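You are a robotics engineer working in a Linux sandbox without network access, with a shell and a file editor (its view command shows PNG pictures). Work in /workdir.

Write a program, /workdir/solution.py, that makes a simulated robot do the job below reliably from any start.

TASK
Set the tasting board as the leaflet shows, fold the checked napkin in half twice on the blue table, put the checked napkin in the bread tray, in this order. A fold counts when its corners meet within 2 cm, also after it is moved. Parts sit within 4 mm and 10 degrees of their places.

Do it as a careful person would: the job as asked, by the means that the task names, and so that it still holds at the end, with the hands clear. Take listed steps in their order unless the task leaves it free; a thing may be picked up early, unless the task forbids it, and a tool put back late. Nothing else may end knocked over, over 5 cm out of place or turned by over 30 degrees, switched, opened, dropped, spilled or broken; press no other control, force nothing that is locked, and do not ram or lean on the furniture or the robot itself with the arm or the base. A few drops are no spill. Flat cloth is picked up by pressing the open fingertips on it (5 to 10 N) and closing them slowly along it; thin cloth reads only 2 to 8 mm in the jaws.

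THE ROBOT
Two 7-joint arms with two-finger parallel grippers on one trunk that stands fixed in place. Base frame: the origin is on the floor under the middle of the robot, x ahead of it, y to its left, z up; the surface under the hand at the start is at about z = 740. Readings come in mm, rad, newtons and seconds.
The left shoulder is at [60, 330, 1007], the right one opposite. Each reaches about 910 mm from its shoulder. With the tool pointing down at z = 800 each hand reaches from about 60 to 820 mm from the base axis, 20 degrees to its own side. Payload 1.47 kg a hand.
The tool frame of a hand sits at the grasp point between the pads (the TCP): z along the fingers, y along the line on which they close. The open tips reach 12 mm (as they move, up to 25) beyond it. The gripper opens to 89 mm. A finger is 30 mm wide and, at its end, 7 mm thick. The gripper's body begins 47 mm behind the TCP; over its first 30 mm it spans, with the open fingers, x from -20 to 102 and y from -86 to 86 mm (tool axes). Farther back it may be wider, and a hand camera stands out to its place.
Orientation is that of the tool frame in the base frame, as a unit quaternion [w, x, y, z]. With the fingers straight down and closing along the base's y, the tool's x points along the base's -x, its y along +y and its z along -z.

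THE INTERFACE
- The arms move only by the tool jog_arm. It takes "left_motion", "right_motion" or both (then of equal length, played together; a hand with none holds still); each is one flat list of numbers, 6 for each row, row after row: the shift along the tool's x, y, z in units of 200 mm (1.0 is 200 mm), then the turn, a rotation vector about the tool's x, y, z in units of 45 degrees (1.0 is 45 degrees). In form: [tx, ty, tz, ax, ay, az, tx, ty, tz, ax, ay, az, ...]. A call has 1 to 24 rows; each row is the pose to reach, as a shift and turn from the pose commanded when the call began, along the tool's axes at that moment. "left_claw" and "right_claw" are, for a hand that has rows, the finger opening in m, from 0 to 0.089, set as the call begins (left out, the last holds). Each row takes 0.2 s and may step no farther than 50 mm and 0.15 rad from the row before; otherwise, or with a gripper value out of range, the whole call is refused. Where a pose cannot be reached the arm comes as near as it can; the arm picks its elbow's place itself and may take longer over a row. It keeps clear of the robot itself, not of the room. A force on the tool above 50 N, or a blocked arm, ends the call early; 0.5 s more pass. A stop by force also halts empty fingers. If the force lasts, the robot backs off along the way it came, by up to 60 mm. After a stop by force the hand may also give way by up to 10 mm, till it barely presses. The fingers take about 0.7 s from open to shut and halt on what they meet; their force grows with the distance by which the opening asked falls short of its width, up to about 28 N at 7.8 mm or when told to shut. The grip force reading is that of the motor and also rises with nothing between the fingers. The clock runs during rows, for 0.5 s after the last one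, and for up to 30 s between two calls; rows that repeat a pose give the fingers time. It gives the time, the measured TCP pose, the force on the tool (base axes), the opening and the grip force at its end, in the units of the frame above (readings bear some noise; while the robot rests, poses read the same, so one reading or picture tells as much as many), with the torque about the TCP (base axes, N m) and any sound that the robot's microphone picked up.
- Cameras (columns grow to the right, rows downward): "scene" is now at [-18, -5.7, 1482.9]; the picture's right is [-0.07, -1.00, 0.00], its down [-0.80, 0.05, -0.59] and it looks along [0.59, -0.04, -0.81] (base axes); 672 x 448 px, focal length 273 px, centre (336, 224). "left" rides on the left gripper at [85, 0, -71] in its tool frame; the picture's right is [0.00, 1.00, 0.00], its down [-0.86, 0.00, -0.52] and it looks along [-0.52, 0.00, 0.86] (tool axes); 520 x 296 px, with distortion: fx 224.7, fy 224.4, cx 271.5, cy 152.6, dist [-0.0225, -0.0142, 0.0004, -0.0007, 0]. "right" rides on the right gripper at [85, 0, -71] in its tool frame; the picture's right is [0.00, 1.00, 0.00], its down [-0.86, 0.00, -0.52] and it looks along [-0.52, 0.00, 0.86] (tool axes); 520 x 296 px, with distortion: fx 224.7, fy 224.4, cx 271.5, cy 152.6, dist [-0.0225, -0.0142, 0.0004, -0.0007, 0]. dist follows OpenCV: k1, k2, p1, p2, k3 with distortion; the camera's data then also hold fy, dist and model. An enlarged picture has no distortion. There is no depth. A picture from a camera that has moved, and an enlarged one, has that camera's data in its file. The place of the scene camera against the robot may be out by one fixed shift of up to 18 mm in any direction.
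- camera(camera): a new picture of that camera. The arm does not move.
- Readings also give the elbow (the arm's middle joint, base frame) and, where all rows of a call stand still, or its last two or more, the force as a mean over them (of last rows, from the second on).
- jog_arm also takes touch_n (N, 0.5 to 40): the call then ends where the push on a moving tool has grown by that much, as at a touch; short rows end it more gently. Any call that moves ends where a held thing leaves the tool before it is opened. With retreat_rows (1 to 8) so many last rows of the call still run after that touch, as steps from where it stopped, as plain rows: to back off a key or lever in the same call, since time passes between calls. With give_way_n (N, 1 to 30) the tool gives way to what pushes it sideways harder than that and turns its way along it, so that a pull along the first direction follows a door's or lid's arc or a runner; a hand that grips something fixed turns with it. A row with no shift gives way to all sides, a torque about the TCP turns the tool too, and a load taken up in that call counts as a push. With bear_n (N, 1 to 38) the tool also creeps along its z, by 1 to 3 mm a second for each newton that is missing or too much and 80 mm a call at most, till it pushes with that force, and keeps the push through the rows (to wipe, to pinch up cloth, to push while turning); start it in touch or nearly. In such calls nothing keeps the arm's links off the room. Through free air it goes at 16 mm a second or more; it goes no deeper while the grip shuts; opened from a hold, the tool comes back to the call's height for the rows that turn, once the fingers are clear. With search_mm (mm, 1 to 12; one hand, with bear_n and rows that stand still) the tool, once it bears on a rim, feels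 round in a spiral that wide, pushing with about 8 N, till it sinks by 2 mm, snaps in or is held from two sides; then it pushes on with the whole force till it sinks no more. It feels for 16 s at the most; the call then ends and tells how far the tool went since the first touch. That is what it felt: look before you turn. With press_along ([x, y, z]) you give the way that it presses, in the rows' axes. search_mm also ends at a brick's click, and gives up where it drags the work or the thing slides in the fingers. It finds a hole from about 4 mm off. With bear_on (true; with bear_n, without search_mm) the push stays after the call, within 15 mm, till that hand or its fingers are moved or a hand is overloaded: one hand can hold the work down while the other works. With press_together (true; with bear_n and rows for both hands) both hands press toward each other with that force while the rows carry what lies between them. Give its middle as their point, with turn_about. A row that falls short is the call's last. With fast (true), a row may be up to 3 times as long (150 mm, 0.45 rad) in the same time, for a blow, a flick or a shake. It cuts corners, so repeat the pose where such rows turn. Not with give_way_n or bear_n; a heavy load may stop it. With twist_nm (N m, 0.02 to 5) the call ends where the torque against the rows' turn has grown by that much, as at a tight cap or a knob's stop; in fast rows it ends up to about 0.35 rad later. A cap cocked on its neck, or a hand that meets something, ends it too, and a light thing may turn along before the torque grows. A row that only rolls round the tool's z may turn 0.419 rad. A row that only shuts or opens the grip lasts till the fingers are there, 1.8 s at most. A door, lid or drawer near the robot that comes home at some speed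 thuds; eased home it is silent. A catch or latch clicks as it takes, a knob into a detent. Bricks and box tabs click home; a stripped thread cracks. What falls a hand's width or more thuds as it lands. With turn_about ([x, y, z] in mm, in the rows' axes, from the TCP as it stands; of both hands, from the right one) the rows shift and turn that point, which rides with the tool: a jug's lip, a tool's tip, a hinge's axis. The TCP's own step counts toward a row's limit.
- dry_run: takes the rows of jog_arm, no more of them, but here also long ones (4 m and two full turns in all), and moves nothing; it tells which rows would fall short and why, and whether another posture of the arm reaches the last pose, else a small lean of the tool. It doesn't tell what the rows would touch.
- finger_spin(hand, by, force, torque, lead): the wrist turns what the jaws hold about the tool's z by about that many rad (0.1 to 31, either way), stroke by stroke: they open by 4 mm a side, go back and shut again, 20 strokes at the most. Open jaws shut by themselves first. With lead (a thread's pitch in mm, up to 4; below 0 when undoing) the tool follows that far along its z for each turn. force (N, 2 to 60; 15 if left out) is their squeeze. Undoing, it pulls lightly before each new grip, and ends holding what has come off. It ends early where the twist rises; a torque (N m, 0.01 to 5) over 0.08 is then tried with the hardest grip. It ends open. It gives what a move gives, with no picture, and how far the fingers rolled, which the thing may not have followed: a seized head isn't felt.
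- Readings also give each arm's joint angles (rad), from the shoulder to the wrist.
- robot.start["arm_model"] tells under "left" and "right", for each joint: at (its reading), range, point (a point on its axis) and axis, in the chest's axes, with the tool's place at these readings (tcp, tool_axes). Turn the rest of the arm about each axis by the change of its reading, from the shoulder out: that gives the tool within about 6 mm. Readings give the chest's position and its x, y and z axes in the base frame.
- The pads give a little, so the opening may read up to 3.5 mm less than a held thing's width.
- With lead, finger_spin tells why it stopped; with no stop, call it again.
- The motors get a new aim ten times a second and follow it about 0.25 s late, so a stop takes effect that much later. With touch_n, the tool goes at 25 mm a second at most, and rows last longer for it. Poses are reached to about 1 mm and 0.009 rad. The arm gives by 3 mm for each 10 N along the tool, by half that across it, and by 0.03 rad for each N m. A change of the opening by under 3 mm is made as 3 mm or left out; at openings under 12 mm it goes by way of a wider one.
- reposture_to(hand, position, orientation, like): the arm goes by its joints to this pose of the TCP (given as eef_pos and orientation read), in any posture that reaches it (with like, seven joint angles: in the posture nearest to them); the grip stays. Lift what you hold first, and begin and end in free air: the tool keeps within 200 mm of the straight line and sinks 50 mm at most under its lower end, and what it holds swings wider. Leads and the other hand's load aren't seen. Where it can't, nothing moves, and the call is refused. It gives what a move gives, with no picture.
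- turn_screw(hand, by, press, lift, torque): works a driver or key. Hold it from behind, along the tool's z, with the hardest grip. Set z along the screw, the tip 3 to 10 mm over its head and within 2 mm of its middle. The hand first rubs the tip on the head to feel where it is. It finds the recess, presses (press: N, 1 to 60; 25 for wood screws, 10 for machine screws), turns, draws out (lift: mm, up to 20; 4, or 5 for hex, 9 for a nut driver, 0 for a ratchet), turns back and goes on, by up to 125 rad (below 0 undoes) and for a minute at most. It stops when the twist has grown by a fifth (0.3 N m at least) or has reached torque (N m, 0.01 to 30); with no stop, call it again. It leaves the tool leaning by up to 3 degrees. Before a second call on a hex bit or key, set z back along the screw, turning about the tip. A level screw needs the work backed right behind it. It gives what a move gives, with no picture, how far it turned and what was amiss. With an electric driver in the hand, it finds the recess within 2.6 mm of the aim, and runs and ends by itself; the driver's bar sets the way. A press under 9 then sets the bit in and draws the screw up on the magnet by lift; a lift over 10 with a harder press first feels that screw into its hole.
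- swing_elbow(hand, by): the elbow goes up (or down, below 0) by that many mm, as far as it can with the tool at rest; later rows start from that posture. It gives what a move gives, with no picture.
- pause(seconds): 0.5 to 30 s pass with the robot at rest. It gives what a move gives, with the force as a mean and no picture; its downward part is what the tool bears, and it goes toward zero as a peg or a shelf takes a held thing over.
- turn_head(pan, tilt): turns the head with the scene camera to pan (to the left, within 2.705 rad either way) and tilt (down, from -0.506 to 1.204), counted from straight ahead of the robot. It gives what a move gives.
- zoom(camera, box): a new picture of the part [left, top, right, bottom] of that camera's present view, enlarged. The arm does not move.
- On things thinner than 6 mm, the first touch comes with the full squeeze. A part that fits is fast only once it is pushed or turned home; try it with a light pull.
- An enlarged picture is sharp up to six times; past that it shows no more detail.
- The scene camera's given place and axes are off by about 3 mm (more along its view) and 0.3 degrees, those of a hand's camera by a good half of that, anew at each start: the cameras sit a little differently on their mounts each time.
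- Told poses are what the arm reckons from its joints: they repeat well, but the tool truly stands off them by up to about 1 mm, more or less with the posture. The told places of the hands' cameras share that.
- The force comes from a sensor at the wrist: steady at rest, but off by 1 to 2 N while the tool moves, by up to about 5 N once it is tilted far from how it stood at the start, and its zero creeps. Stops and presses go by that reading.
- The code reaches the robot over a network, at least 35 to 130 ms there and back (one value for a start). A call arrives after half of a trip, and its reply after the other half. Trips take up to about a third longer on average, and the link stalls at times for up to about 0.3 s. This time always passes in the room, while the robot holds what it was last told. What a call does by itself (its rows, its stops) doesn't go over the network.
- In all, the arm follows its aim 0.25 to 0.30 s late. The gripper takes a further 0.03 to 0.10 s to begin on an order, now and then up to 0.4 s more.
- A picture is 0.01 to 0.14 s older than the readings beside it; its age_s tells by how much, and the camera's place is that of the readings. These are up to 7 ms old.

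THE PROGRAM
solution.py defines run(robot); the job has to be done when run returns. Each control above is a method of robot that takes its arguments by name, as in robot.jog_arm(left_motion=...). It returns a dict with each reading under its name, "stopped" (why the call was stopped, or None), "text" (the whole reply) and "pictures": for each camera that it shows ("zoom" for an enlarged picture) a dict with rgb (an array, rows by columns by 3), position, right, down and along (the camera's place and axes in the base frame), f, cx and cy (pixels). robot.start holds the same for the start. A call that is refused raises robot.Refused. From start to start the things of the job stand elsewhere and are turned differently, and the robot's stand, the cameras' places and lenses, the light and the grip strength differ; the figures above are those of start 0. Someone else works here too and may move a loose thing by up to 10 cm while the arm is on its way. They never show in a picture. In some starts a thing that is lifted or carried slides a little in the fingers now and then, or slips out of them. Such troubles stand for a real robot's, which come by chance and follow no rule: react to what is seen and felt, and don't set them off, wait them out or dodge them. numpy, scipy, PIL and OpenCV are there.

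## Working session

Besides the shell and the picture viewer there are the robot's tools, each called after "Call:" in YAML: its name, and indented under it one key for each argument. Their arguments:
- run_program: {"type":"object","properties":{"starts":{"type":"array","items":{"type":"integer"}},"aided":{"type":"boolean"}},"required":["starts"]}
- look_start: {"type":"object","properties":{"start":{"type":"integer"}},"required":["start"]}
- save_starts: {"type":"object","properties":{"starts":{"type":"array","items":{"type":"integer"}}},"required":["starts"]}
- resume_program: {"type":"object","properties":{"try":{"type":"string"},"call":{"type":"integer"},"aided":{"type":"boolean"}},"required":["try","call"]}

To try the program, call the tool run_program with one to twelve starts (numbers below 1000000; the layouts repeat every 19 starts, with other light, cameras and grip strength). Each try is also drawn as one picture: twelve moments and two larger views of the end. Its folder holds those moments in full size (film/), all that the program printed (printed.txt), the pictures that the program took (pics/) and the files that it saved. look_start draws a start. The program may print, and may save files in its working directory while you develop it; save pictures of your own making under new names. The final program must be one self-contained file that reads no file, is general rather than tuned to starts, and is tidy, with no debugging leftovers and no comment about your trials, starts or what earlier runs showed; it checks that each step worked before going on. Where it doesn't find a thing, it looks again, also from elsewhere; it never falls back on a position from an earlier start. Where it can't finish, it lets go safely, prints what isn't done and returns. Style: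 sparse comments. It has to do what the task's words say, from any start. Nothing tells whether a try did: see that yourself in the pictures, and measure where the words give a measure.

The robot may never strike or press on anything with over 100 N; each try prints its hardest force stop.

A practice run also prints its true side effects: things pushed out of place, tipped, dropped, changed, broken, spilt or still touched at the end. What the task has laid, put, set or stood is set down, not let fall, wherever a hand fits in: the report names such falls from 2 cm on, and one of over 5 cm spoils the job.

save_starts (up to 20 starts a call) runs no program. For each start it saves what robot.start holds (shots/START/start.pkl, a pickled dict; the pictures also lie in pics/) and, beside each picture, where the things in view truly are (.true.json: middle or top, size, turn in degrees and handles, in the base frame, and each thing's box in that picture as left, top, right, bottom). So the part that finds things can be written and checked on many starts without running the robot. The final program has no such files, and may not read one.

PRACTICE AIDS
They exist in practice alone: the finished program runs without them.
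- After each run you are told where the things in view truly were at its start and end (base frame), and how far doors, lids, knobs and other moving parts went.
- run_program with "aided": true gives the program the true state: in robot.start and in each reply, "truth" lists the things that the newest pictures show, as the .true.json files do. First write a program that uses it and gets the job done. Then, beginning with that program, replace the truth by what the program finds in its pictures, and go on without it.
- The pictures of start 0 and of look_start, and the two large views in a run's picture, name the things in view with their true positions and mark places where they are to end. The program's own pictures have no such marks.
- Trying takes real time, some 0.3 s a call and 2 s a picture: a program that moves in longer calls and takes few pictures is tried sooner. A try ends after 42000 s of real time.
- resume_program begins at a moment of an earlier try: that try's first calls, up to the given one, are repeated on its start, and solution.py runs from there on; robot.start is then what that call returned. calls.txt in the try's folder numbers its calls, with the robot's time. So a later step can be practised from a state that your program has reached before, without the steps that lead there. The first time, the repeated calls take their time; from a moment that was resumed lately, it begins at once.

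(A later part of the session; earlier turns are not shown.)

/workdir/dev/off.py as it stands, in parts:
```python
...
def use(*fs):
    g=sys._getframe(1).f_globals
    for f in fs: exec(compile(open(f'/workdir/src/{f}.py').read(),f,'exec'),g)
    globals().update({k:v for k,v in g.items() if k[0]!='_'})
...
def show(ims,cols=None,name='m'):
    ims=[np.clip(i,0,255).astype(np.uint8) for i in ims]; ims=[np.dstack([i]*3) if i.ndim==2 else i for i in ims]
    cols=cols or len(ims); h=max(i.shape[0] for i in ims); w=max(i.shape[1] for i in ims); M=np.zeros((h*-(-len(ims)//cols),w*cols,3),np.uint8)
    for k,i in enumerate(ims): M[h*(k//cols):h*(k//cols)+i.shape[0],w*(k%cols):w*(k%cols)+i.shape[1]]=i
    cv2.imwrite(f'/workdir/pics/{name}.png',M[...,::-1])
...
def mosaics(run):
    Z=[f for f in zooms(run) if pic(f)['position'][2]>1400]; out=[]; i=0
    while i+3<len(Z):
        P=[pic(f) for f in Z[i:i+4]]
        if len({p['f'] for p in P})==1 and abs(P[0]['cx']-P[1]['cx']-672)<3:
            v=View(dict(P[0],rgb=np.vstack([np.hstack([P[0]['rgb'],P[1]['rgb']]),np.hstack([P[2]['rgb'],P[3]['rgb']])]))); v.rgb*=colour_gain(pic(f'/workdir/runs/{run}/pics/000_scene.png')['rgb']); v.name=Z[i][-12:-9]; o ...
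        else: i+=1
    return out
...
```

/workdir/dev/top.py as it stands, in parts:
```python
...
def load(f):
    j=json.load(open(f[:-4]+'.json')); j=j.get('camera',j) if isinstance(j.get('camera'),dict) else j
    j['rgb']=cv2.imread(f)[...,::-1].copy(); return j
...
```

```bash
cd /workdir && cat src/sight.py
```

```text
# ---------------------------------------------------------------- seeing the board and its parts

BOARD_SIZE, BOARD_TOP, SEAT = (296.0, 108.0), 762.0, 749.0
PLACES = (-108.0, -36.0, 36.0, 108.0)
RIM_RADIUS, RIM_HEIGHT = 24.8, 86.3
CARD_WIDTH, CARD_HEIGHT, RACK_SEAT = 44.0, 50.0, 745.0
CARDS = {"white": (0, 0.3, 0.7), "yellow": (0.3, 1, -0.8), "red": (1, -1, 0), "green": (-1, 1, 0)}


def is_table(rgb):
    r, g, b = channels(rgb)
    return (b > 1.3 * r) & (b > 1.15 * g)


def has_colour(rgb, colour):
    r, g, b = channels(rgb)
    if colour == "white":
        return (r < 1.14 * g) & (b > 0.79 * g) & (b < 1.12 * g) & (g > 75)
    if colour == "yellow":
        return (b < 0.47 * g) & (r > g) & (r < 1.42 * g) & (g > 50)
    if colour == "red":
        return (r > 2.15 * g) & (r > 50)
    return (g > 1.3 * r) & (g > 1.2 * b)


def fit_edges(view, centre, angle, marks, reaches):
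    """Shifts and turns a model till its marks lie on edges; also counts those that do.

    A mark is a point, its outward normal and the mix of log colours that rises across it.
    """
    points, normals, mixes = (np.array(m, float) for m in zip(*marks))
    for reach in reaches:
        turn = Rotation.from_rotvec(angle * UP)
        p, n, steps = turn.apply(points), turn.apply(normals), span(-reach, reach, 0.2)
        colours = np.log(view.sample(centre + p[:, None] + steps[:, None] * n[:, None]) + 6)
        rise = ndimage.gaussian_filter1d((colours * mixes[:, None]).sum(2), 3, axis=1, order=1)
        clear = (rise.max(1) > 0.015) & view.sees(centre + p, 4)
        if clear.sum() < 12:
            return centre, angle, 0
        found = np.array([peak(r) for r in rise]) * 0.2 - reach
        change, good = robust_solve(np.c_[n[:, :2], np.cross(p, n)[:, 2]][clear], found[clear], 0.5)
        centre, angle = centre + [*change[:2], 0], angle + change[2]
    return centre, angle, good.sum()


def outline_marks(view, centre, angle, size):
    """Marks on the silhouette of a wooden block that stands on the table, its top's middle at `centre`."""
    marks = []
    for n, t, depth, length in ((X, Y, *size), (-X, Y, *size), (Y, X, *size[::-1]), (-Y, X, *size[::-1])):
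        facing = (view.eye - centre) @ heading(angle + bearing(n)) > depth / 2
        edge = n * depth / 2 + facing * (TABLE - centre[2]) * UP
        marks += [(edge + s * t, n, [-0.5, 0, 0.5]) for s in span(24 - length / 2, length / 2 - 24, 6)]
    return marks


def find_block(view, size, top):
    """Middle and turn of the wooden block of that size on the blue table."""
    points = grid((top + TABLE) / 2 * UP, X, span(100, 1000, 4), Y, span(-850, 850, 4))
    rgb = view.sample(points)
    r, g, b = channels(rgb)
    wood, table = ((r > 1.3 * b) & (g > 1.08 * b) & (r < 2.2 * g)).astype(np.float32), is_table(rgb).astype(np.float32)
    offsets = grid(np.zeros(3), X, span(-220, 220, 4), Y, span(-220, 220, 4))
    best = (0.0, None, None)
    for angle in span(0, PI, PI / 45):
        out = np.max([np.abs(offsets @ heading(angle + a)) - s / 2 for a, s in zip((0, PI / 2), size)], 0)
        inside, band = (m.astype(np.float32) / m.sum() for m in (out < 0, (out > 6) & (out < 26)))
        score = cv2.filter2D(wood, -1, inside - band) + 0.3 * cv2.filter2D(table, -1, band)
        if score.max() > best[0]:
            best = (score.max(), at_height(points.reshape(-1, 3)[score.argmax()], top), angle)
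    if best[0] < 0.55:
        raise Failed("the board or the tray is not in sight")
    return best[1:]


class Board:
    """The tasting board: `along` runs from the first place to the last, `front` to the slots."""

    def __init__(self, centre, angle):
        self.centre, self.angle = centre, angle
        self.along, self.front = heading(angle), heading(angle - PI / 2)
        self.wells = [centre + u * self.along - 16 * self.front for u in PLACES]
        self.slots = [centre + u * self.along + 40 * self.front for u in PLACES]

    def distance(self, p):
        """How far p is outside the board's outline."""
        return max(abs((p - self.centre) @ a) - s / 2 for a, s in zip((self.along, self.front), BOARD_SIZE))

    def fitted(self, view, reaches, wells=range(4), slots=range(4)):
        """The board set on its outline and on those wells and slots, and how well it fits."""
        dark = [1 / 3] * 3
        marks = outline_marks(view, self.centre, self.angle, BOARD_SIZE)
        for k in wells:
            marks += [([PLACES[k], 16, 0] + 23.5 * heading(a), heading(a), dark) for a in span(0, 6.1, PI / 14)]
        for k, s in itertools.product(slots, (-1, 1)):
            marks += [([PLACES[k] + u, s * 2.25 - 40, 0], s * Y, dark) for u in span(-20, 20, 2.5)]
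            marks += [([PLACES[k] + s * 23, v - 40, 0], s * X, dark) for v in span(-1.2, 1.2, 0.3)]
        centre, angle, count = fit_edges(view, self.centre, self.angle, marks, reaches)
        return Board(centre, angle), count


def goldness(rgb):
    return np.log((rgb[..., 1] + 6) / (rgb[..., 2] + 6))


def find_rims(view, centre, radius):
    """Clearness and middle of the level gold rims at the height of `centre`, the clearest first."""
    steps = span(-radius - 30, radius + 30)
    points = grid(centre, X, steps, Y, steps)
    gold = cv2.GaussianBlur(goldness(view.sample(points)), (0, 0), 0.6)
    score = np.zeros_like(gold)
    for a in span(0, 6.2, PI / 20):
        inner, on, outer = (np.roll(gold, -np.round((RIM_RADIUS + d) * heading(a)[:2]).astype(int), (0, 1))
                            for d in (-3.5, 0, 3.5))
        score += np.clip(on - np.maximum(inner, outer), -0.05, 0.1) / 4
    score = cv2.GaussianBlur(score, (0, 0), 0.5)[30:-30, 30:-30]
    points, rims = points[30:-30, 30:-30], []
    while score.max() > 0.25:
        rims.append((score.max(), points.reshape(-1, 3)[score.argmax()]))
        score[np.linalg.norm(points - rims[-1][1], axis=2) < 35] = 0
    return rims


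def fit_rim(view, centre, reach=5.0, tolerance=3.0):
    """The middle of the rim near `centre`, or None. Its size tells if it is at another height."""
    height = centre[2]
    normals = np.array([heading(a) for a in span(0, 6.2, PI / 36)])
    for reach in (reach, 3.0, 2.0):
        steps = span(-reach - 3, reach + 3, 0.2)
        gold = goldness(view.sample(centre + (RIM_RADIUS + steps)[:, None] * normals[:, None]))
        ridge = -ndimage.gaussian_filter1d(gold, 5, axis=1, order=2)[:, 15:-15]
        clear = (ridge.max(1) > 0.001) & view.sees(centre + (RIM_RADIUS + reach) * normals, 4)
        if clear.sum() < 20:
            return None
        found = np.array([peak(r) for r in ridge]) * 0.2 - reach
        change, good = robust_solve(np.c_[normals[:, :2], np.ones(len(found))][clear], found[clear], 0.5)
        centre = view.eye + (centre + [*change[:2], 0] - view.eye) * RIM_RADIUS / (RIM_RADIUS + change[2])
    if abs(centre[2] - height) < tolerance:
        centre = view.at_height(centre, height)
    return centre if good.sum() >= 24 else None


def blobs(mask):
    labels, count = ndimage.label(mask)
    return [labels == i for i in 1 + np.flatnonzero(np.bincount(labels.ravel())[1:] > 40)]


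def long_side(points):
    _, (a, b), degrees = cv2.minAreaRect(points[:, :2].astype(np.float32))
    return math.radians(degrees) + (PI / 2 if a < b else 0)


def fit_card(view, top, angle, colour):
    """The middle and direction of a standing card's top edge, seen edge-on from above; or None."""
    def level(along, across):
        points = grid(top, heading(away), along, heading(away + PI / 2), across)
        return np.log(view.sample(points) + 6) @ CARDS[colour]

    away, fall = wrap(angle, bearing(top - view.eye), PI), -np.array(CARDS[colour])
    sides = [([u, s * 1.5, 0], s * Y, fall) for s in (-1, 1) for u in span(-16, 14, 2)]
    end = [([CARD_WIDTH / 2, v, 0], X, fall) for v in span(-0.8, 0.8, 0.2)]
    across = ndimage.gaussian_filter1d(level(span(-12, 8), span(-15, 15, 0.5)).mean(0), 2)
    top = top + (peak(across) / 2 - 15) * heading(away + PI / 2)
    top, away, _ = fit_edges(view, top, away, sides, (3,))
    along = level(span(0, 45, 0.5), span(-0.5, 0.5, 0.5)).mean(1)
    top = top + (np.argmax(along < np.median(along[:16]) - 0.25) / 2 - CARD_WIDTH / 2) * heading(away)
    top, away, count = fit_edges(view, top, away, sides + end, (2.5, 1.5))
    return (top, wrap(away, angle, PI)) if count >= 24 else None


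class Survey:
    """The right half of the table as the scene camera sees it."""

    def __init__(self, arms, board=None):
        arms.park(["right"], {"right": 1.5 * PI})
        middle = np.array([500.0, -360.0, TABLE])
        self.view = view = arms.look("scene", [middle, middle + 100 * UP], 320, tiles=2)
        centre, angle = find_block(view, BOARD_SIZE, BOARD_TOP)
        turns = [wrap(angle, board.angle, PI)] if board else [angle, angle + PI]
        self.board = max((Board(centre, a).fitted(view, (12, 5, 2)) for a in turns), key=lambda fit: fit[1])[0]
        self.glasses = []
        for _, rim in find_rims(view, middle + RIM_HEIGHT * UP, 380)[:4]:
            raised = view.at_height(rim, SEAT + RIM_HEIGHT)
            self.glasses.append(raised if self.board.distance(raised) < 0 else rim)
        self.points = grid(middle, X, span(-380, 380, 2), Y, span(-380, 380, 2))
        rgb = view.sample(self.points)
        napkin = Cloth(view, middle, 380, 2.0)
        napkin = ndimage.binary_dilation(napkin.mask, iterations=4) & (napkin.area > 4000)
        self.bare = ndimage.distance_transform_edt(ndimage.binary_closing(is_table(rgb) | napkin, iterations=2)) * 2
        white = ndimage.binary_closing(has_colour(rgb, "white") & ~napkin, iterations=4)
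        behind = self.points[..., 0] > centre[0] - 60
        self.leaflet = ndimage.distance_transform_edt(ndimage.binary_fill_holes(largest(white & behind))) * 2
        table = np.zeros(white.shape, np.uint8)
        blue = largest(ndimage.binary_opening(is_table(rgb), iterations=2))
        cv2.fillConvexPoly(table, cv2.convexHull(cv2.findNonZero(blue.astype(np.uint8))), 1)
        self.cards = {}
        for colour in CARDS:
            mask = ndimage.binary_closing(has_colour(rgb, colour) & ~napkin & (self.leaflet == 0), iterations=2)
            patches = [m for m in blobs(ndimage.binary_opening(mask, iterations=2)) if m.sum() < 800 and table[m].all()]
            if patches:
                patch = self.points[max(patches, key=np.sum)]
                place = view.at_height(patch.mean(0), RACK_SEAT + 33)
                self.cards[colour] = (at_height(place, RACK_SEAT + CARD_HEIGHT), long_side(patch))

    def value(self, image, p):
        index = (np.asarray(p) - self.points[0, 0])[..., :2] / 2
        return ndimage.map_coordinates(image, np.moveaxis(np.atleast_2d(index), -1, 0), order=1, mode="nearest")
```

```bash
cd /workdir && cat src/board.py dev/m_board.py
```

```text
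# ---------------------------------------------------------------- setting the board

R = "right"
CLEAR = 915.0


def low_route(survey, start, goal, obstacles):
    """Points for the foot of a carried thing: just above the board's height, and over bare table if it can be.

    An obstacle is a middle, the distance to keep from it and the height of its top.
    """
    cells = survey.points[::5, ::5]
    height = np.full(cells.shape[:2], BOARD_TOP)
    for centre, radius, top in obstacles:
        radius = min(radius, apart(centre, start) - 8, apart(centre, goal) - 8)
        near = np.linalg.norm((cells - centre)[..., :2], axis=2) < radius
        height[near] = np.maximum(height[near], top)
    cost = 1 + np.clip(35 - survey.bare[::5, ::5], 0, 20) / 8 + (height - BOARD_TOP) / 8 + survey.leaflet[::5, ::5]
    index = np.arange(cost.size).reshape(cost.shape)
    links = [(index[1:-1, 1:-1].ravel(), np.roll(index, (i, j), (0, 1))[1:-1, 1:-1].ravel(), math.hypot(i, j))
             for i, j in itertools.product((-1, 0, 1), repeat=2) if i or j]
    a, b, w = (np.concatenate(v) for v in zip(*[(a, b, d * cost.ravel()[b]) for a, b, d in links]))
    cells = cells.reshape(-1, 3)
    first, last = (np.argmin(np.linalg.norm((cells - p)[:, :2], axis=1)) for p in (start, goal))
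    before = dijkstra(sparse.csr_matrix((w, (a, b)), (cost.size,) * 2), indices=first, return_predecessors=True)[1]
    chain = [last]
    while before[chain[0]] >= 0:
        chain.insert(0, before[chain[0]])
    route = np.vstack([start, start, cells[chain[1:-1]], goal, goal])
    route[1:-1] = ndimage.uniform_filter1d(route, 3, axis=0)[1:-1]
    route[:, 2] = ndimage.maximum_filter1d(height.ravel()[[first, first, *chain[1:-1], last, last]], 5) + 14
    return route


def carry_along(arms, route, yaw, below, turn_at=0):
    """Takes the point `below` the TCP along the route, turning to `yaw` at one of its points."""
    before = arms.pose(R)[3]
    poses = [within_reach(R, p, before, below) for p in route[:turn_at + 1]]
    arms.follow({R: poses + [within_reach(R, p, yaw, below) for p in route[turn_at:]]}, step=15)


def settle(arms, goal):
    """Goes to a pose, and again till the readings agree with it."""
    for _ in range(3):
        arms.move({R: goal}, rest=1)
        if np.linalg.norm(arms.tcp(R) - goal[:3]) < 0.3:
            break


def rise(arms):
    arms.move({R: within_reach(R, at_height(arms.tcp(R), max(CLEAR, arms.tcp(R)[2])), arms.pose(R)[3])})


def travel(arms, p, yaw, opening):
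    rise(arms)
    arms.move({R: within_reach(R, at_height(p, CLEAR), yaw)}, {R: opening})


def camera_room(survey, p, yaw):
    """How far the hand's camera keeps from the leaflet, and the wrist from its stop; negative if they do not."""
    housing = [p - 105 * heading(yaw) + s * heading(yaw + PI / 2) for s in (-35, 35)]
    turn = abs(wrist_yaw(yaw, p) - PI - bearing(p - SHOULDERS[R]))
    return min(15 - survey.value(survey.leaflet, housing).max(), 30 * (2.9 - turn))


def board_yaw(survey, p):
    """The yaw at which the jaws close across the board at p."""
    yaws = [wrist_yaw(survey.board.angle + a, p) for a in (0, PI)]
    return max(yaws, key=lambda yaw: camera_room(survey, p, yaw) + math.cos(yaw) - 0.7 * math.sin(yaw))


def refit_board(view, board, wells, slots):
    board, count = board.fitted(view, (8, 3, 2), wells, slots)
    if count < 30:
        raise Failed("the board is not where it was")
    return board


def press_down(arms, goal, depth, below):
    """Lowers what is held from `goal` till it bears. Returns the depth still missing and where it bears."""
    settle(arms, goal)
    force, torque = arms.force(R), arms.torque(R)
    arms.move({R: shifted(goal, (depth + 8) * axes(goal)[:, 2])}, touch_n=2.5, step=4)
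    arms.move({R: arms.pose(R)}, rest=4, bear_n=4)
    force, torque = arms.force(R) - force, arms.torque(R) - torque
    contact = (np.cross(UP, torque) - below * at_height(force, 0)) / max(force[2], 1)
    return depth - (goal[2] - arms.tcp(R)[2]), contact


def back_up(arms, z):
    arms.move({R: shifted(arms.pose(R), (z - arms.tcp(R)[2]) * UP)}, step=6)


def glass_yaw(survey, glass, wanted):
    """The yaw nearest to `wanted` at which the open fingers and the camera have room at this glass."""
    others = [(g, 28) for g in survey.glasses if apart(g, glass) > 30]
    others += [(top + u * heading(angle), 4) for top, angle in survey.cards.values() for u in (-20, 0, 20)]

    def room(yaw):
        gaps = [math.hypot(max(abs((p - glass) @ heading(yaw)) - 15, 0),
                           max(abs((p - glass) @ heading(yaw + PI / 2)) - 50, 0)) - r for p, r in others]
        return min(gaps + [camera_room(survey, glass, yaw), 8])

    return max((wrist_yaw(wanted + a, glass) for a in span(-PI, PI, PI / 18)),
               key=lambda yaw: room(yaw) - 0.5 * abs(yaw - wanted))


def pick_glass(arms, rim, yaw):
    """Grips the glass from above. Returns its rim's middle."""
    travel(arms, rim, yaw, 72)
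    for _ in range(3):
        arms.move({R: within_reach(R, rim + 50 * UP, yaw)}, rest=1)
        view = arms.look(R, rim, 50)
        rims = [r for z in (TABLE, SEAT, BOARD_TOP) for r in find_rims(view, at_height(rim, z + RIM_HEIGHT), 20)]
        rim = fit_rim(view, max(rims, key=lambda r: r[0])[1]) if rims else None
        if rim is None:
            break
        if apart(rim, arms.tcp(R)) < 5:
            arms.move({R: within_reach(R, rim + 30 * UP, yaw)})
            if arms.move({R: within_reach(R, rim - 5 * UP, yaw)}, touch_n=4):
                break
            arms.grip({R: 42})
            if 46 < arms.width(R) < 57:
                return rim
            arms.grip({R: 72})
            break
    raise Failed("the glass is not where it was")


def rim_in_hand(arms, view, expected):
    """The middle of the held glass's rim in tool axes."""
    for slid in (0, 8, 16):
        rim = fit_rim(view, arms.tcp(R) + arms.tool(R) @ (expected + slid * UP), 7, 0)
        if rim is not None and arms.width(R) > 46:
            return (rim - arms.tcp(R)) @ arms.tool(R)
    raise Failed("the glass is not in the hand")


def place_glass(arms, survey, filled):
    """Stands one more glass in a well. Returns the number of that well."""
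    board = survey.board
    empty = [k for k in range(4) if k not in filled]
    loose = [g for g in survey.glasses if all(apart(g, board.wells[k]) > 35 for k in filled)]
    if not loose:
        raise Failed("no loose glass is in sight")
    glass, k = min(itertools.product(loose, empty), key=lambda pair: apart(pair[0], board.wells[pair[1]]))
    yaw = board_yaw(survey, board.wells[k])
    rim = pick_glass(arms, glass, glass_yaw(survey, glass, yaw))
    gripped = (rim - arms.tcp(R)) @ arms.tool(R)
    first_seen = rim_in_hand(arms, arms.look(R), gripped)
    others = [g for g in loose if g is not glass] + [board.wells[j] for j in filled]
    obstacles = [(g, 80, SEAT + 90) for g in others]
    obstacles += [(top + u * heading(angle), 36, top[2]) for top, angle in survey.cards.values() for u in (-20, 0, 20)]
    route = low_route(survey, rim, board.wells[k], obstacles)
    edge = max(1, int(np.argmax([board.distance(p) < 45 for p in route])))
    held = gripped
    for leg in (route[:edge], route[edge:]):
        room = [min([apart(p, g) for g in others] + [80]) for p in leg]
        carry_along(arms, leg, yaw, held[2] + RIM_HEIGHT, int(np.argmax(room)))
        arms.shift_by([R], [0, 0, 0])
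        view = arms.look(R)
        held = gripped + rim_in_hand(arms, view, first_seen) - first_seen
        board = refit_board(view, board, empty, range(4))
    below = held[2] + RIM_HEIGHT
    goal = within_reach(R, board.wells[k] + 4 * UP + held[0] * heading(yaw), wrap(board.angle, yaw, PI), below)
    for _ in range(6):
        missing, contact = press_down(arms, goal, BOARD_TOP + 4 - SEAT, below)
        if missing < 2:
            break
        back_up(arms, goal[2])
        goal = shifted(goal, -unit(contact) * (1.5 if missing < 8 else 2.5))
    else:
        if press_down(arms, goal, BOARD_TOP + 4 - SEAT, below)[0] > 8:
            back_up(arms, goal[2] + 10)
            carry_along(arms, route[edge - 1:][::-1], yaw, below)
            raise Failed("the glass does not go into its well")
    arms.grip({R: 66})
    arms.move({R: shifted(goal, 45 * UP)}, rest=1)
    expected = at_height(board.wells[k], SEAT + RIM_HEIGHT)
    rim = fit_rim(arms.look(R, expected, 40), expected, 7, 5)
    if rim is None or np.linalg.norm(rim - expected) > 4.5:
        raise Failed("the glass does not stand in its well")
    return k


def pick_card(arms, top, angle, colour, yaw):
    """Grips a standing card by its faces. Returns the middle of its top edge."""
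    travel(arms, top, yaw, 22)
    for _ in range(4):
        arms.move({R: within_reach(R, top + 50 * UP, yaw)}, rest=1)
        found = fit_card(arms.look(R, top, 40), top, angle, colour)
        if not found:
            break
        centred = apart(found[0], top) < 1.5 and abs(found[1] - angle) < 0.03
        top, angle = found
        yaw = wrap(angle, yaw, PI)
        if centred:
            settle(arms, within_reach(R, top + 36 * UP, yaw))
            if arms.move({R: within_reach(R, top + 8 * UP, yaw)}, touch_n=4):
                break
            arms.grip({R: 0})
            if 1.2 < arms.width(R) < 5:
                return top
            arms.grip({R: 22})
            break
    raise Failed(f"the {colour} card is not where it was")


def slot_in(arms, goal, depth, below):
    """Lowers the held card into the slot under it, feeling for the slot if it bears on the rim."""
    along, across = heading(goal[3]), heading(goal[3] + PI / 2)
    for offset in (0, 0.9, -0.9, 0, 1.8, -1.8, 0.9, -0.9):
        missing, contact = press_down(arms, shifted(goal, offset * across), depth, below)
        if missing < 5:
            return
        back_up(arms, goal[2])
        if abs(contact @ along) > 12:
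            goal = shifted(goal, -np.sign(contact @ along) * along)
    raise Failed("the card does not go into its slot")


def place_card(arms, survey, k):
    """Stands the k-th card in the k-th slot, with the face that was to the front still to the front."""
    board, colour = survey.board, list(CARDS)[k]
    if colour not in survey.cards:
        raise Failed(f"the {colour} card is not in sight")
    top, angle = survey.cards[colour]
    angle = wrap(angle, board.angle if apart(top, board.slots[k]) < 30 else -PI / 2, PI)
    yaw = board_yaw(survey, board.slots[k])
    top = pick_card(arms, top, angle, colour, wrist_yaw(yaw + angle - board.angle, top))
    home, in_hand = arms.pose(R), (top - CARD_HEIGHT * UP - arms.tcp(R)) @ arms.tool(R)
    obstacles = [(well, 56, SEAT + 90) for well in board.wells]
    obstacles += [(p + u * heading(a), 32, SEAT + CARD_HEIGHT) for u in (-20, 0, 20) for p, a in
                  [(s, board.angle) for s in board.slots[:k]] + [survey.cards[c] for c in list(CARDS)[k + 1:] if c in survey.cards]]
    route = low_route(survey, top, board.slots[k] + 7 * board.front, obstacles)
    arms.shift_by([R], 18 * UP, step=6)
    room = [min([apart(p, o[0]) for o in obstacles] + [50]) for p in route]
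    carry_along(arms, route, yaw, in_hand[2], int(np.argmax(room)))
    try:
        arms.move({R: within_reach(R, board.slots[k] + 7 * board.front + 12 * UP, yaw, in_hand[2])}, rest=1)
        board = refit_board(arms.look(R), board, [], range(k, 4))
        yaw = wrap(board.angle, yaw, PI)
        goal = within_reach(R, board.slots[k] + 3 * UP + in_hand[0] * heading(yaw), yaw, in_hand[2])
        slot_in(arms, goal, BOARD_TOP + 3 - SEAT, in_hand[2])
    except Failed:
        if arms.width(R) > 1.2:
            carry_along(arms, route[::-1], home[3], in_hand[2], len(route) - 1 - int(np.argmax(room)))
            slot_in(arms, shifted(home, 17 * UP), 17, in_hand[2])
            arms.grip({R: 22})
        raise
    arms.grip({R: 13})
    arms.move({R: shifted(goal, 28 * UP)}, rest=1)
    expected = at_height(board.slots[k], SEAT + CARD_HEIGHT)
    found = fit_card(arms.look(R, expected, 35), expected, board.angle, colour)
    if not found or apart(found[0], expected) > 6:
        raise Failed(f"the {colour} card does not stand in its slot")


def attempt(arms, step, tries=4):
    """Runs a step, and again after a failure."""
    for left in reversed(range(tries)):
        try:
            return step()
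        except (Failed, arms.robot.Refused) as problem:
            print(f"{problem}; {'trying again' if left else 'giving up'}")
            make_safe(arms)
            if not left:
                raise Failed(str(problem))


def make_safe(arms):
    """Sets down whatever the hands hold, and raises them."""
    for h in HANDS:
        if arms.last[h + "_grasp_force"] > 8 and arms.width(h) > 1:
            arms.move({h: shifted(arms.pose(h), (TABLE - arms.tcp(h)[2]) * UP)}, touch_n=3)
            arms.grip({h: arms.width(h) + 14})
        arms.move({h: within_reach(h, at_height(arms.tcp(h), max(CLEAR, arms.tcp(h)[2])), arms.pose(h)[3])})


def set_board(arms):
    def survey():
        nonlocal board
        seen = Survey(arms, board)
        board = seen.board
        return seen

    def calibrate():
        seen = survey()
        near = board.centre - 70 * X
        travel(arms, near, wrist_yaw(1.5 * PI, near), 89)
        arms.shift_by([R], [0, 0, 0], rest=3)
        close, count = board.fitted(arms.look(R), (25, 12, 5, 2))
        if count < 60:
            raise Failed("the board is not where it was")
        arms.calibrate_scene(seen.view, board.wells + board.slots, close.wells + close.slots)

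    board, filled = None, []
    attempt(arms, calibrate)
    for _ in range(4):
        filled.append(attempt(arms, lambda: place_glass(arms, survey(), filled)))
    for k in range(4):
        attempt(arms, lambda: place_card(arms, survey(), k))


_pd = press_down
def press_down(arms, goal, depth, below):
    m, c = _pd(arms, goal, depth, below)
    print(f'[{m:.1f} {c[0]:.0f},{c[1]:.0f}]', end=''); return m, c
_rh = rim_in_hand
def rim_in_hand(arms, view, e):
    r = _rh(arms, view, e)
    if np.abs(r - e).max() > 1.5: print('rim', (r - e).round(1), end='')
    return r
def run(robot):
    arms = Arms(robot)
    try:
        arms.calibrate_hand(R); arms.park(['left'])
        if abs(robot.start['right_eef_pos'][0]) > 0:
            for p in ([480,-560,1100],[560,-420,1150],[300,-780,1000],[260,-600,960]):
                arms.move({R: pose(p, 1.5*PI)}); arms.look('scene'); print(np.round(arms.last['right_joint angles'][:3],1), end='')
        set_board(arms); arms.park([R]); print('DONE')
    except (Failed, robot.Refused) as e: print('FAILED', e)
```

```bash
cd /workdir && cat src/cloth.py dev/m_cloth.py dev/off.py dev/t5.py
```

```text
# ---------------------------------------------------------------- seeing the napkin

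CHECK = 15.0
CLOTH = TABLE + 1


def largest(mask):
    labels, count = ndimage.label(mask)
    return labels == 1 + np.argmax(np.bincount(labels.ravel())[1:]) if count else mask


class Cloth:
    """The napkin's outline and checks as a picture shows them around a point."""

    def __init__(self, view, near, radius, step=1.0):
        self.view, self.origin, self.radius, self.step = view, np.array(near, float), radius, step
        steps = span(-radius, radius, step)
        points = grid(self.origin, X, steps, Y, steps)
        r, g, b = channels(cv2.GaussianBlur(view.sample(points), (0, 0), 0.8))
        red = ndimage.binary_opening((r > 2 * g) & (g < 1.4 * b) & (r > 25), np.ones((int(4 / step),) * 2))
        near_red = ndimage.distance_transform_edt(~red) * step < 25 if red.any() else red
        mask = near_red & (r > 0.88 * b) & ((g < 1.33 * b) | (r > 2 * g)) & ((r > 1.3 * g) | (r > 60))
        mask = ndimage.binary_opening(mask & view.sees(points), np.ones((int(3 / step),) * 2))
        self.mask = ndimage.binary_fill_holes(largest(ndimage.binary_closing(mask, np.ones((3, 3)))))
        self.points = points[self.mask]
        self.area = len(self.points) * step ** 2

    def frame(self):
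        """Middle, forward and leftward axes and size of the rectangle round the outline."""
        angle = wrap(math.radians(cv2.minAreaRect(self.points[:, :2].astype(np.float32))[2]), 0, PI / 2)
        ahead, left = heading(angle), heading(angle + PI / 2)
        uv = (self.points - self.origin) @ np.array([ahead, left]).T
        middle = (uv.min(0) + uv.max(0)) / 2
        return self.origin + middle[0] * ahead + middle[1] * left, ahead, left, np.ptp(uv, axis=0)

    def corner(self, outward):
        return self.points[np.argmax(self.points @ outward)] + 0.5 * self.step * unit(outward)

    def edge(self, p, outward, reach=25.0):
        """Where the outline crosses the line through p, within `reach` of it."""
        steps = span(-reach, reach, self.step / 2)
        index = (p + steps[:, None] * outward - self.origin)[:, :2] / self.step + self.radius / self.step
        inside = ndimage.map_coordinates(self.mask.astype(np.float32), index.T, order=1) > 0.5
        if not inside.any() or inside[-1]:
            raise Failed("the napkin's edge is not where it was")
        return p + steps[np.flatnonzero(inside)[-1]] * outward

    def check_line(self, p, along, band, sign=None):
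        """The border between two checks nearest to p, and its sign: +1 where red follows white."""
        steps = span(-2.2 * CHECK, 2.2 * CHECK, 0.5)
        r, g, b = channels(self.view.sample(grid(p, along, steps, np.cross(UP, along), span(-band, band, 0.5))))
        redness, window = np.log(r / g).mean(1), np.hanning(len(steps))
        wave = np.sum(window * (redness - np.average(redness, weights=window)) * np.exp(-1j * PI * steps / CHECK))
        rising = -np.angle(wave) * CHECK / PI - CHECK / 2
        offsets = {1: wrap(rising, 0, 2 * CHECK), -1: wrap(rising + CHECK, 0, 2 * CHECK)}
        sign = sign or min(offsets, key=lambda s: abs(offsets[s]))
        return p + offsets[sign] * along, sign


def find_cloth(arms, z=CLOTH):
    """The napkin as the scene camera sees it; the hands have to be out of the way."""
    rough = Cloth(arms.look("scene"), [520, 100, z], 600, 2.0)
    if rough.area < 8000:
        raise Failed("the napkin is not in sight")
    middle, _, _, size = rough.frame()
    radius = size.max() * 0.55 + 25
    return Cloth(arms.look("scene", middle, radius), middle, radius + 20)


# ---------------------------------------------------------------- handling the napkin

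def fingertips_at(p, yaw, opening, lean=(0.0, 0.0)):
    """The pose that puts the lowest edge of the fingertips at p."""
    P = pose(p, yaw, lean)
    tool = axes(P)
    corner = -13 * np.sign(tool[2, 0]) if abs(tool[2, 0]) > 0.03 else 0.0
    return shifted(P, -tool @ [corner, 0, tip_reach(opening)])


def touch_down(arms, goals):
    """Lowers the hands, one after the other, till the fingertips touch."""
    arms.move({h: shifted(P, 11 * UP) for h, P in goals.items()})
    for h, P in goals.items():
        if not arms.move({h: shifted(P, -10 * UP)}, touch_n=2.5):
            raise Failed("no surface under the fingertips")


def pinch(arms, goals, opening, force, stride, drift=np.zeros(3)):
    """Presses the open fingertips on the cloth and closes them along it.

    With `drift` the hand moves along, so that the finger on that side stays put.
    Returns the poses at the pinch.
    """
    def pressing(gap):
        now = {}
        for h, P in goals.items():
            down = axes(P)[:, 2]
            now[h] = shifted(P, drift * (opening - max(gap, 6)) / 2 + down * (arms.tcp(h)[2] - P[2]) / down[2])
        return now

    touch_down(arms, goals)
    arms.move(pressing(opening), rest=3, bear_n=force)
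    for gap in [*np.linspace(opening, 14, math.ceil((opening - 14) / stride) + 1)[1:], 0]:
        arms.play({h: [P] for h, P in pressing(gap).items()}, {h: gap for h in goals}, bear_n=force)
    arms.grip({h: 0 for h in goals}, rest=0)
    base = pressing(0)
    arms.move({h: shifted(P, 12 * UP) for h, P in base.items()})
    return base


def holds_cloth(arms, hands):
    return all(1.0 < arms.width(h) < 13 for h in hands)


def let_go(arms, hands):
    arms.grip({h: 24 for h in hands}, rest=2)
    arms.shift_by(hands, 100 * UP)


def lay_down(arms, base, way, hang, end, drag, tilt=0.0):
    """Lifts the pinched line till the halves hang together, and lays them down along `way`.

    The hands finish at the offset `end` from the pinch.
    """
    def route(points):
        return {h: [shifted(P, np.r_[end + (s - hang - drag) * way + z * UP, 0, -lean * tilt * way[:2]])
                    for s, z, lean in points] for h, P in base.items()}

    arms.follow({h: [shifted(P, (hang + 27) * UP)] for h, P in base.items()}, step=20)
    if not holds_cloth(arms, base):
        return False
    arms.follow(route([(-25, hang + 25, 0), (0, hang - 2, 0), (0.3 * hang, 0.72 * hang, 0.3),
                       (0.6 * hang, 0.42 * hang, 0.7), (0.85 * hang, 0.2 * hang, 1),
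                       (hang + 0.3 * drag, 14, 1), (hang + drag, 10, 1)]), step=20)
    return holds_cloth(arms, base)


def first_fold(arms):
    """Lifts the napkin by its middle line and lays it down with the far half underneath.

    Returns the sign of the check line that crosses the strip in its middle.
    """
    rough = find_cloth(arms)
    middle, ahead, left, size = rough.frame()
    outward = {"left": left, "right": -left}
    yaw = 1.5 * PI + bearing(ahead)
    arms.move({h: pose(at_height(middle + o * (size[1] / 2 - 25), 890), yaw) for h, o in outward.items()},
              {h: 89 for h in HANDS}, rest=2)
    seen, corners, sides = [], [], {}
    for h, o in outward.items():
        arms.calibrate_hand(h)
        sides[h] = Cloth(arms.look(h), middle + o * size[1] / 2, 250)
        for d in (o + ahead, o - ahead):
            seen.append(rough.corner(d))
            corners.append(sides[h].corner(d))
    far_left, near_left, far_right, near_right = corners
    arms.calibrate_scene(rough.view, seen, corners)
    across = rough.check_line((seen[1] + seen[3]) / 2 + 25 * ahead, left, 10)[1]
    spots, sign = {}, None
    for h, p in (("left", (far_left + near_left) / 2), ("right", (far_right + near_right) / 2)):
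        spots[h], sign = sides[h].check_line(sides[h].edge(p, outward[h]) - 20.5 * outward[h], ahead, 10, sign)
    line = unit(spots["left"] - spots["right"])
    ahead = np.cross(line, UP)
    goals = {h: fingertips_at(p, 1.5 * PI + bearing(ahead), 40) for h, p in spots.items()}
    arms.move({h: shifted(P, 45 * UP) for h, P in goals.items()}, {h: 40 for h in HANDS})
    base = pinch(arms, goals, 40, 7, 40)
    centre = (spots["left"] + spots["right"]) / 2
    free_edge = np.clip(370 - centre[0], -130, -15)
    held = holds_cloth(arms, HANDS) and lay_down(arms, base, ahead, 170, (free_edge + 154) * ahead, 50)
    let_go(arms, HANDS)
    if not held:
        raise Failed("the napkin slipped out")
    return across


def second_fold(arms, sign, tray):
    """Lifts the strip by the lower layer's edge and by the crease, and lays it down towards the tray."""
    arms.park(yaws={"left": PI, "right": 1.6 * PI})
    strip = find_cloth(arms)
    middle, ahead, left, size = strip.frame()
    near_left, near_right = strip.corner(left - ahead), strip.corner(-left - ahead)
    left = unit(near_left - near_right)
    ahead = np.cross(left, UP)
    tab = strip.edge((near_left + near_right) / 2, -ahead)
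    ridge = strip.check_line(strip.edge(tab + size[0] * ahead, ahead, 35) - 26 * ahead, left, 10, sign)[0]
    goals = {"left": fingertips_at(ridge, PI + bearing(ahead), 66),
             "right": fingertips_at(tab + 4 * ahead, 2 * PI + bearing(ahead), 66, -0.1 * ahead[:2])}
    arms.move({h: shifted(P, 120 * UP) for h, P in goals.items()}, {h: 66 for h in HANDS})
    arms.move({h: shifted(P, 50 * UP) for h, P in goals.items()}, rest=2)
    close = Cloth(arms.look("right", tab + 10 * ahead, 60), tab, 70, 0.5)
    tab = close.check_line(close.edge(tab, -ahead, 12) + 3 * ahead, left, 1.5, sign)[0]
    ends = [close.edge(tab + s * 36 * left, -ahead, 15) for s in (1, -1)]
    inward = np.cross(unit(ends[0] - ends[1]), UP)
    tab += ((ends[0] + ends[1]) / 2 - tab) @ inward * inward + 3.5 * inward
    close = Cloth(arms.look("left", ridge + 10 * ahead, 60), ridge, 70, 0.5)
    ridge = close.check_line(close.edge(ridge + 26 * ahead, ahead, 15) - 26 * ahead, left, 10, sign)[0]
    goals = {"left": fingertips_at(ridge, PI + bearing(ahead), 66),
             "right": fingertips_at(tab, 2 * PI + bearing(inward), 66, -0.1 * inward[:2])}
    base = pinch(arms, goals, 66, 8, 12)
    way = np.cross(UP, unit(ridge - tab))
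    end = np.clip(150 - middle[1], 0, 125)
    held = holds_cloth(arms, HANDS) and lay_down(arms, base, way, 152, end * way, 45, TILT)
    let_go(arms, HANDS)
    if not held:
        raise Failed("the napkin slipped out")


def carry(arms, tray):
    """Takes the folded napkin by its spine and draws it low over the rim into the tray."""
    arms.park(yaws={"left": PI, "right": 1.5 * PI})
    packet = find_cloth(arms, CLOTH + 3)
    middle, ahead, left, size = packet.frame()
    spine = packet.edge(middle + left * size[1] / 2, left)
    arms.move({"left": shifted(fingertips_at(spine, PI + bearing(ahead), 30), 120 * UP)}, {"left": 30})
    arms.shift_by(["left"], -60 * UP, rest=2)
    close = Cloth(arms.look("left", spine, 60), spine, 70, 0.5)
    ends = [close.edge(spine + s * 14 * ahead, left, 15) for s in (1, -1)]
    spine = (ends[0] + ends[1]) / 2
    goal = fingertips_at(spine - 7 * left - 2 * UP, PI + bearing(ahead), 30)
    base = pinch(arms, {"left": goal}, 30, 7, 12, -left)["left"]
    if not holds_cloth(arms, ["left"]):
        let_go(arms, ["left"])
        raise Failed("the napkin slipped out")
    centre, way = tray
    trail = 150.0
    start, finish = base[:3] - trail * left, centre + (80 - trail) * way
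    pull = apart(start, finish)
    route = [shifted(base, 28 * UP + 6 * left)]
    for t in np.linspace(0, 1, 17)[1:]:
        ends = np.array([start, pull * left, finish, pull * way])
        p = np.array([2 * t**3 - 3 * t**2 + 1, t**3 - 2 * t**2 + t, 3 * t**2 - 2 * t**3, t**3 - t**2]) @ ends
        d = np.array([6 * t**2 - 6 * t, 3 * t**2 - 4 * t + 1, 6 * t - 6 * t**2, 3 * t**2 - 2 * t]) @ ends
        p = p + trail * heading(bearing(d))
        route.append(pose(at_height(p, base[2] + np.interp(t, [0.8, 1], [45, 14])), PI / 2 + bearing(d)))
    arms.follow({"left": route}, step=20)
    let_go(arms, ["left"])


TILT = 0.0

def variant(n):
    import os
    k=0
    while True:
        try: os.close(os.open(f'/tmp/variant_{k}',os.O_CREAT|os.O_EXCL)); return k%n
        except FileExistsError: k+=1
def truth(robot,name):
    for t in robot.camera(camera='scene')['truth']:
        if t['name']==name: return t
def report(robot,tag):
    C=np.array(truth(robot,'checked napkin')['own_corners']); m=C.mean(0)
    print(tag,'x',(C-m)[:,0].round().astype(int),'y',(C-m)[:,1].round().astype(int),'z',(C[:,2]-741).astype(int),'SPREAD',round(max(np.linalg.norm(p-q) for p in C for q in C))); return C
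_pinch=pinch
def pinch(arms,goals,*a,**k):
    r=_pinch(arms,goals,*a,**k); print('  pinch',[(g[:2].round().astype(int).tolist(),arms.width(h)) for h,g in goals.items()]); return r
def run(robot):
    global TILT
    arms=Arms(robot); TILT=[0,0.5][variant(2)]; print('TILT',TILT)
    try:
        arms.park(yaws={'left':1.5*PI,'right':1.5*PI})
        t=truth(robot,'bread tray'); tray=(np.array(t['top'],float),heading(wrap(math.radians(t['yaw']),PI/2,PI/2)))
        sign=first_fold(arms); print('shift',{k:v.round(1).tolist() for k,v in arms.shift.items()},sign)
        C=np.array(truth(robot,'checked napkin')['own_corners']); print('top-lower',(C[0]-C[3])[:2],(C[1]-C[2])[:2])
        second_fold(arms,sign,tray); report(robot,'fold2')
        carry(arms,tray); arms.park(['left']); C=report(robot,'tray'); d=C.mean(0)-tray[0]; print('corner in tray',round(d@tray[1]),round(d@np.cross(tray[1],UP)))
        arms.look('scene',tray[0],150)
    except (Failed,robot.Refused) as e: print('FAILED',e)
import sys,json,glob,math,numpy as np,cv2
sys.path.insert(0,'/workdir/dev')
def use(*fs):
    g=sys._getframe(1).f_globals
    for f in fs: exec(compile(open(f'/workdir/src/{f}.py').read(),f,'exec'),g)
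    globals().update({k:v for k,v in g.items() if k[0]!='_'})
def pic(f):
    j=json.load(open(f[:-4]+'.json')); j['rgb']=cv2.imread(f)[...,::-1].copy(); return j
def zooms(run): return sorted(glob.glob(f'/workdir/runs/{run}/pics/*zoom.png'))
def view(f,cam,shift=0.0):
    v=View(pic(f),shift); v.rgb*=colour_gain(pic(f.rsplit('/',1)[0]+f'/000_{cam}.png')['rgb']); return v
def show(ims,cols=None,name='m'):
    ims=[np.clip(i,0,255).astype(np.uint8) for i in ims]; ims=[np.dstack([i]*3) if i.ndim==2 else i for i in ims]
    cols=cols or len(ims); h=max(i.shape[0] for i in ims); w=max(i.shape[1] for i in ims); M=np.zeros((h*-(-len(ims)//cols),w*cols,3),np.uint8)
    for k,i in enumerate(ims): M[h*(k//cols):h*(k//cols)+i.shape[0],w*(k%cols):w*(k%cols)+i.shape[1]]=i
    cv2.imwrite(f'/workdir/pics/{name}.png',M[...,::-1])
MOUNT=np.array([[0,1,0],[-0.857,0,-0.516],[-0.516,0,0.857]])
def tool_of(v): 
    u,_,w=np.linalg.svd(v.axes.T@MOUNT); return u@w
def hand_view(f,shift):
    v=view(f,'right'); R=tool_of(v); tcp=v.eye-R@[85,0,-71]; v.eye=v.eye+R@shift; return v,tcp,R
def mosaics(run):
    Z=[f for f in zooms(run) if pic(f)['position'][2]>1400]; out=[]; i=0
    while i+3<len(Z):
        P=[pic(f) for f in Z[i:i+4]]
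        if len({p['f'] for p in P})==1 and abs(P[0]['cx']-P[1]['cx']-672)<3:
            v=View(dict(P[0],rgb=np.vstack([np.hstack([P[0]['rgb'],P[1]['rgb']]),np.hstack([P[2]['rgb'],P[3]['rgb']])]))); v.rgb*=colour_gain(pic(f'/workdir/runs/{run}/pics/000_scene.png')['rgb']); v.name=Z[i][-12:-9]; out.append(v); i+=4
        else: i+=1
    return out
class Fake:
    def __init__(s,v): s.v=v
    def park(s,*a,**k): pass
    def look(s,*a,**k): return s.v
import sys; sys.path.insert(0,'/workdir/dev')
from off import *
from lay import things,get
use('core','cloth','sight')
np.set_printoptions(precision=0,suppress=True)
ims=[]
for run in sys.argv[1:]:
    n=int(run.split('start')[1])%19; B=get(things(n),'beer tasting board')[0]; T=Board(at_height(B['centre'],762),math.radians(B['yaw']))
    M=mosaics(run); b=Survey(Fake(M[0])).board
    rays=[unit(p-M[0].eye) for p in b.wells+b.slots]; A=np.vstack([np.eye(3)-np.outer(r,r) for r in rays]+[0.03*np.eye(3)]); bb=np.concatenate([(np.eye(3)-np.outer(r,r))@(p-M[0].eye) for r,p in zip(rays,T.wells+T.slots)]+[np.zeros(3)]); sh=robust_solve(A,bb,1.5)[0]
    print(run,'shift',sh); board=None
    for v in M:
        v.eye=v.eye+sh
        try: c,a=find_block(v,BOARD_SIZE,BOARD_TOP); S=Survey(Fake(v),board); board=S.board
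        except Failed as e: print(v.name,e); continue
        print(' ',v.name,'coarse',(c-T.centre)[:2],round(math.degrees(wrap(a-T.angle,0,PI))),'fit',(S.board.centre-T.centre)[:2],round(math.degrees(wrap(S.board.angle-T.angle))),'n',T.fitted(v,(3,2))[1],'flip',Board(T.centre,T.angle+PI).fitted(v,(3,2))[1],'g',len(S.glasses),[(k[0],v_[0][:2].astype(int).tolist()) for k,v_ in S.cards.items()])
    rgb=v.sample(S.points); r,g,b=channels(rgb); ims+=[rgb*1.5,np.dstack([(r > 1.3 * b) & (g > 1.08 * b) & (r < 2.2 * g),has_colour(rgb,'white'),S.leaflet>0])*255]
show([i[::-1,::-1] for i in ims],4)
```

```bash
cd /workdir && ls; ls runs | tail -20; ls shots | head -30; cat dev/lay.py; python3 -c "
import json
j=json.load(open('start0/pics/000_scene.true.json')) if __import__('os').path.exists('start0/pics/000_scene.true.json') else None
print(j)
" | cut -c1-3000
```

```text
__pycache__
dev
mk.sh
pics
runs
shots
solution.py
src
start0
046_start19
047_start19
048_start19
049_start19
050_start19
051_start0
052_start19
053_start0
053_start13
054_start0
054_start13
054_start6
055_start6
056_start1
056_start13
056_start17
056_start6
057_start13
057_start17
057_start6
0
1
10
11
12
13
14
15
16
17
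18
2
3
4
5
6
7
8
9
import json, numpy as np, glob, math
def things(n):
    out=[]
    for cam in ('scene','left','right'):
        for t in json.load(open(f'/workdir/shots/{n}/pics/000_{cam}.true.json'))['things']:
            k=t.get('centre',t.get('top'))
            if not any(o['name']==t['name'] and o.get('centre',o.get('top'))==k for o in out): out.append(t)
    return out
def get(T,name): return [t for t in T if t['name']==name]
def boxdist(p,c,size,yaw):
    a=math.radians(yaw); d=np.array(p[:2])-np.array(c[:2]); u=abs(d@[math.cos(a),math.sin(a)])-size[0]/2; v=abs(d@[-math.sin(a),math.cos(a)])-size[1]/2
    return math.hypot(max(u,0),max(v,0)) if max(u,v)>0 else max(u,v)
if __name__=='__main__':
  for n in range(19):
    T=things(n); C=np.array(get(T,'checked napkin')[0]['own_corners']); c=C.mean(0)
    g=lambda sx,sy: C[np.argmax((C-c)@[sx,sy,0])]
    FL,FR,NL,NR=g(1,1),g(1,-1),g(-1,1),g(-1,-1)
    B=get(T,'beer tasting board')[0]; tr=get(T,'bread tray')[0]; lf=get(T,'leaflet'); tb=get(T,'blue table')[0]
    a=math.radians(B['yaw']); u=np.array([math.cos(a),math.sin(a)]); v=np.array([-u[1],u[0]])
    W=[np.array(B['centre'][:2])+u*k+v*16 for k in (-108,108)]
    R=(FR+NR)/2; L=(FL+NL)/2
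    cards=[t for t in T if 'card' in t['name']]
    print(n,'c',c[:2].round(),'R',R[:2].round(),'board %.0f'%boxdist(R,B['centre'],B['size'],B['yaw']),'well',[ (w-R[:2]).round().tolist() for w in W if np.linalg.norm(w-R[:2])<200],'card',min(((np.array(t['centre'][:2])-R[:2]).round().tolist() for t in cards),key=np.linalg.norm),'L',L[:2].round(),'tray %.0f'%boxdist(L,tr['top'],[255,255],tr['yaw']),tr['top'][:2],round((tr['yaw']+45)%90-45),'edge',tb['top'][0]-350)
None
```

```bash
cd /workdir && python3 - <<'E'
import sys; sys.path.insert(0,'dev')
from off import *
use('core','cloth','sight')
M=mosaics('057_start17')
print(len(M), M[0].rgb.shape)
show([M[0].rgb*1.3],1)
E
```

```text
10 (896, 1344, 3)
```

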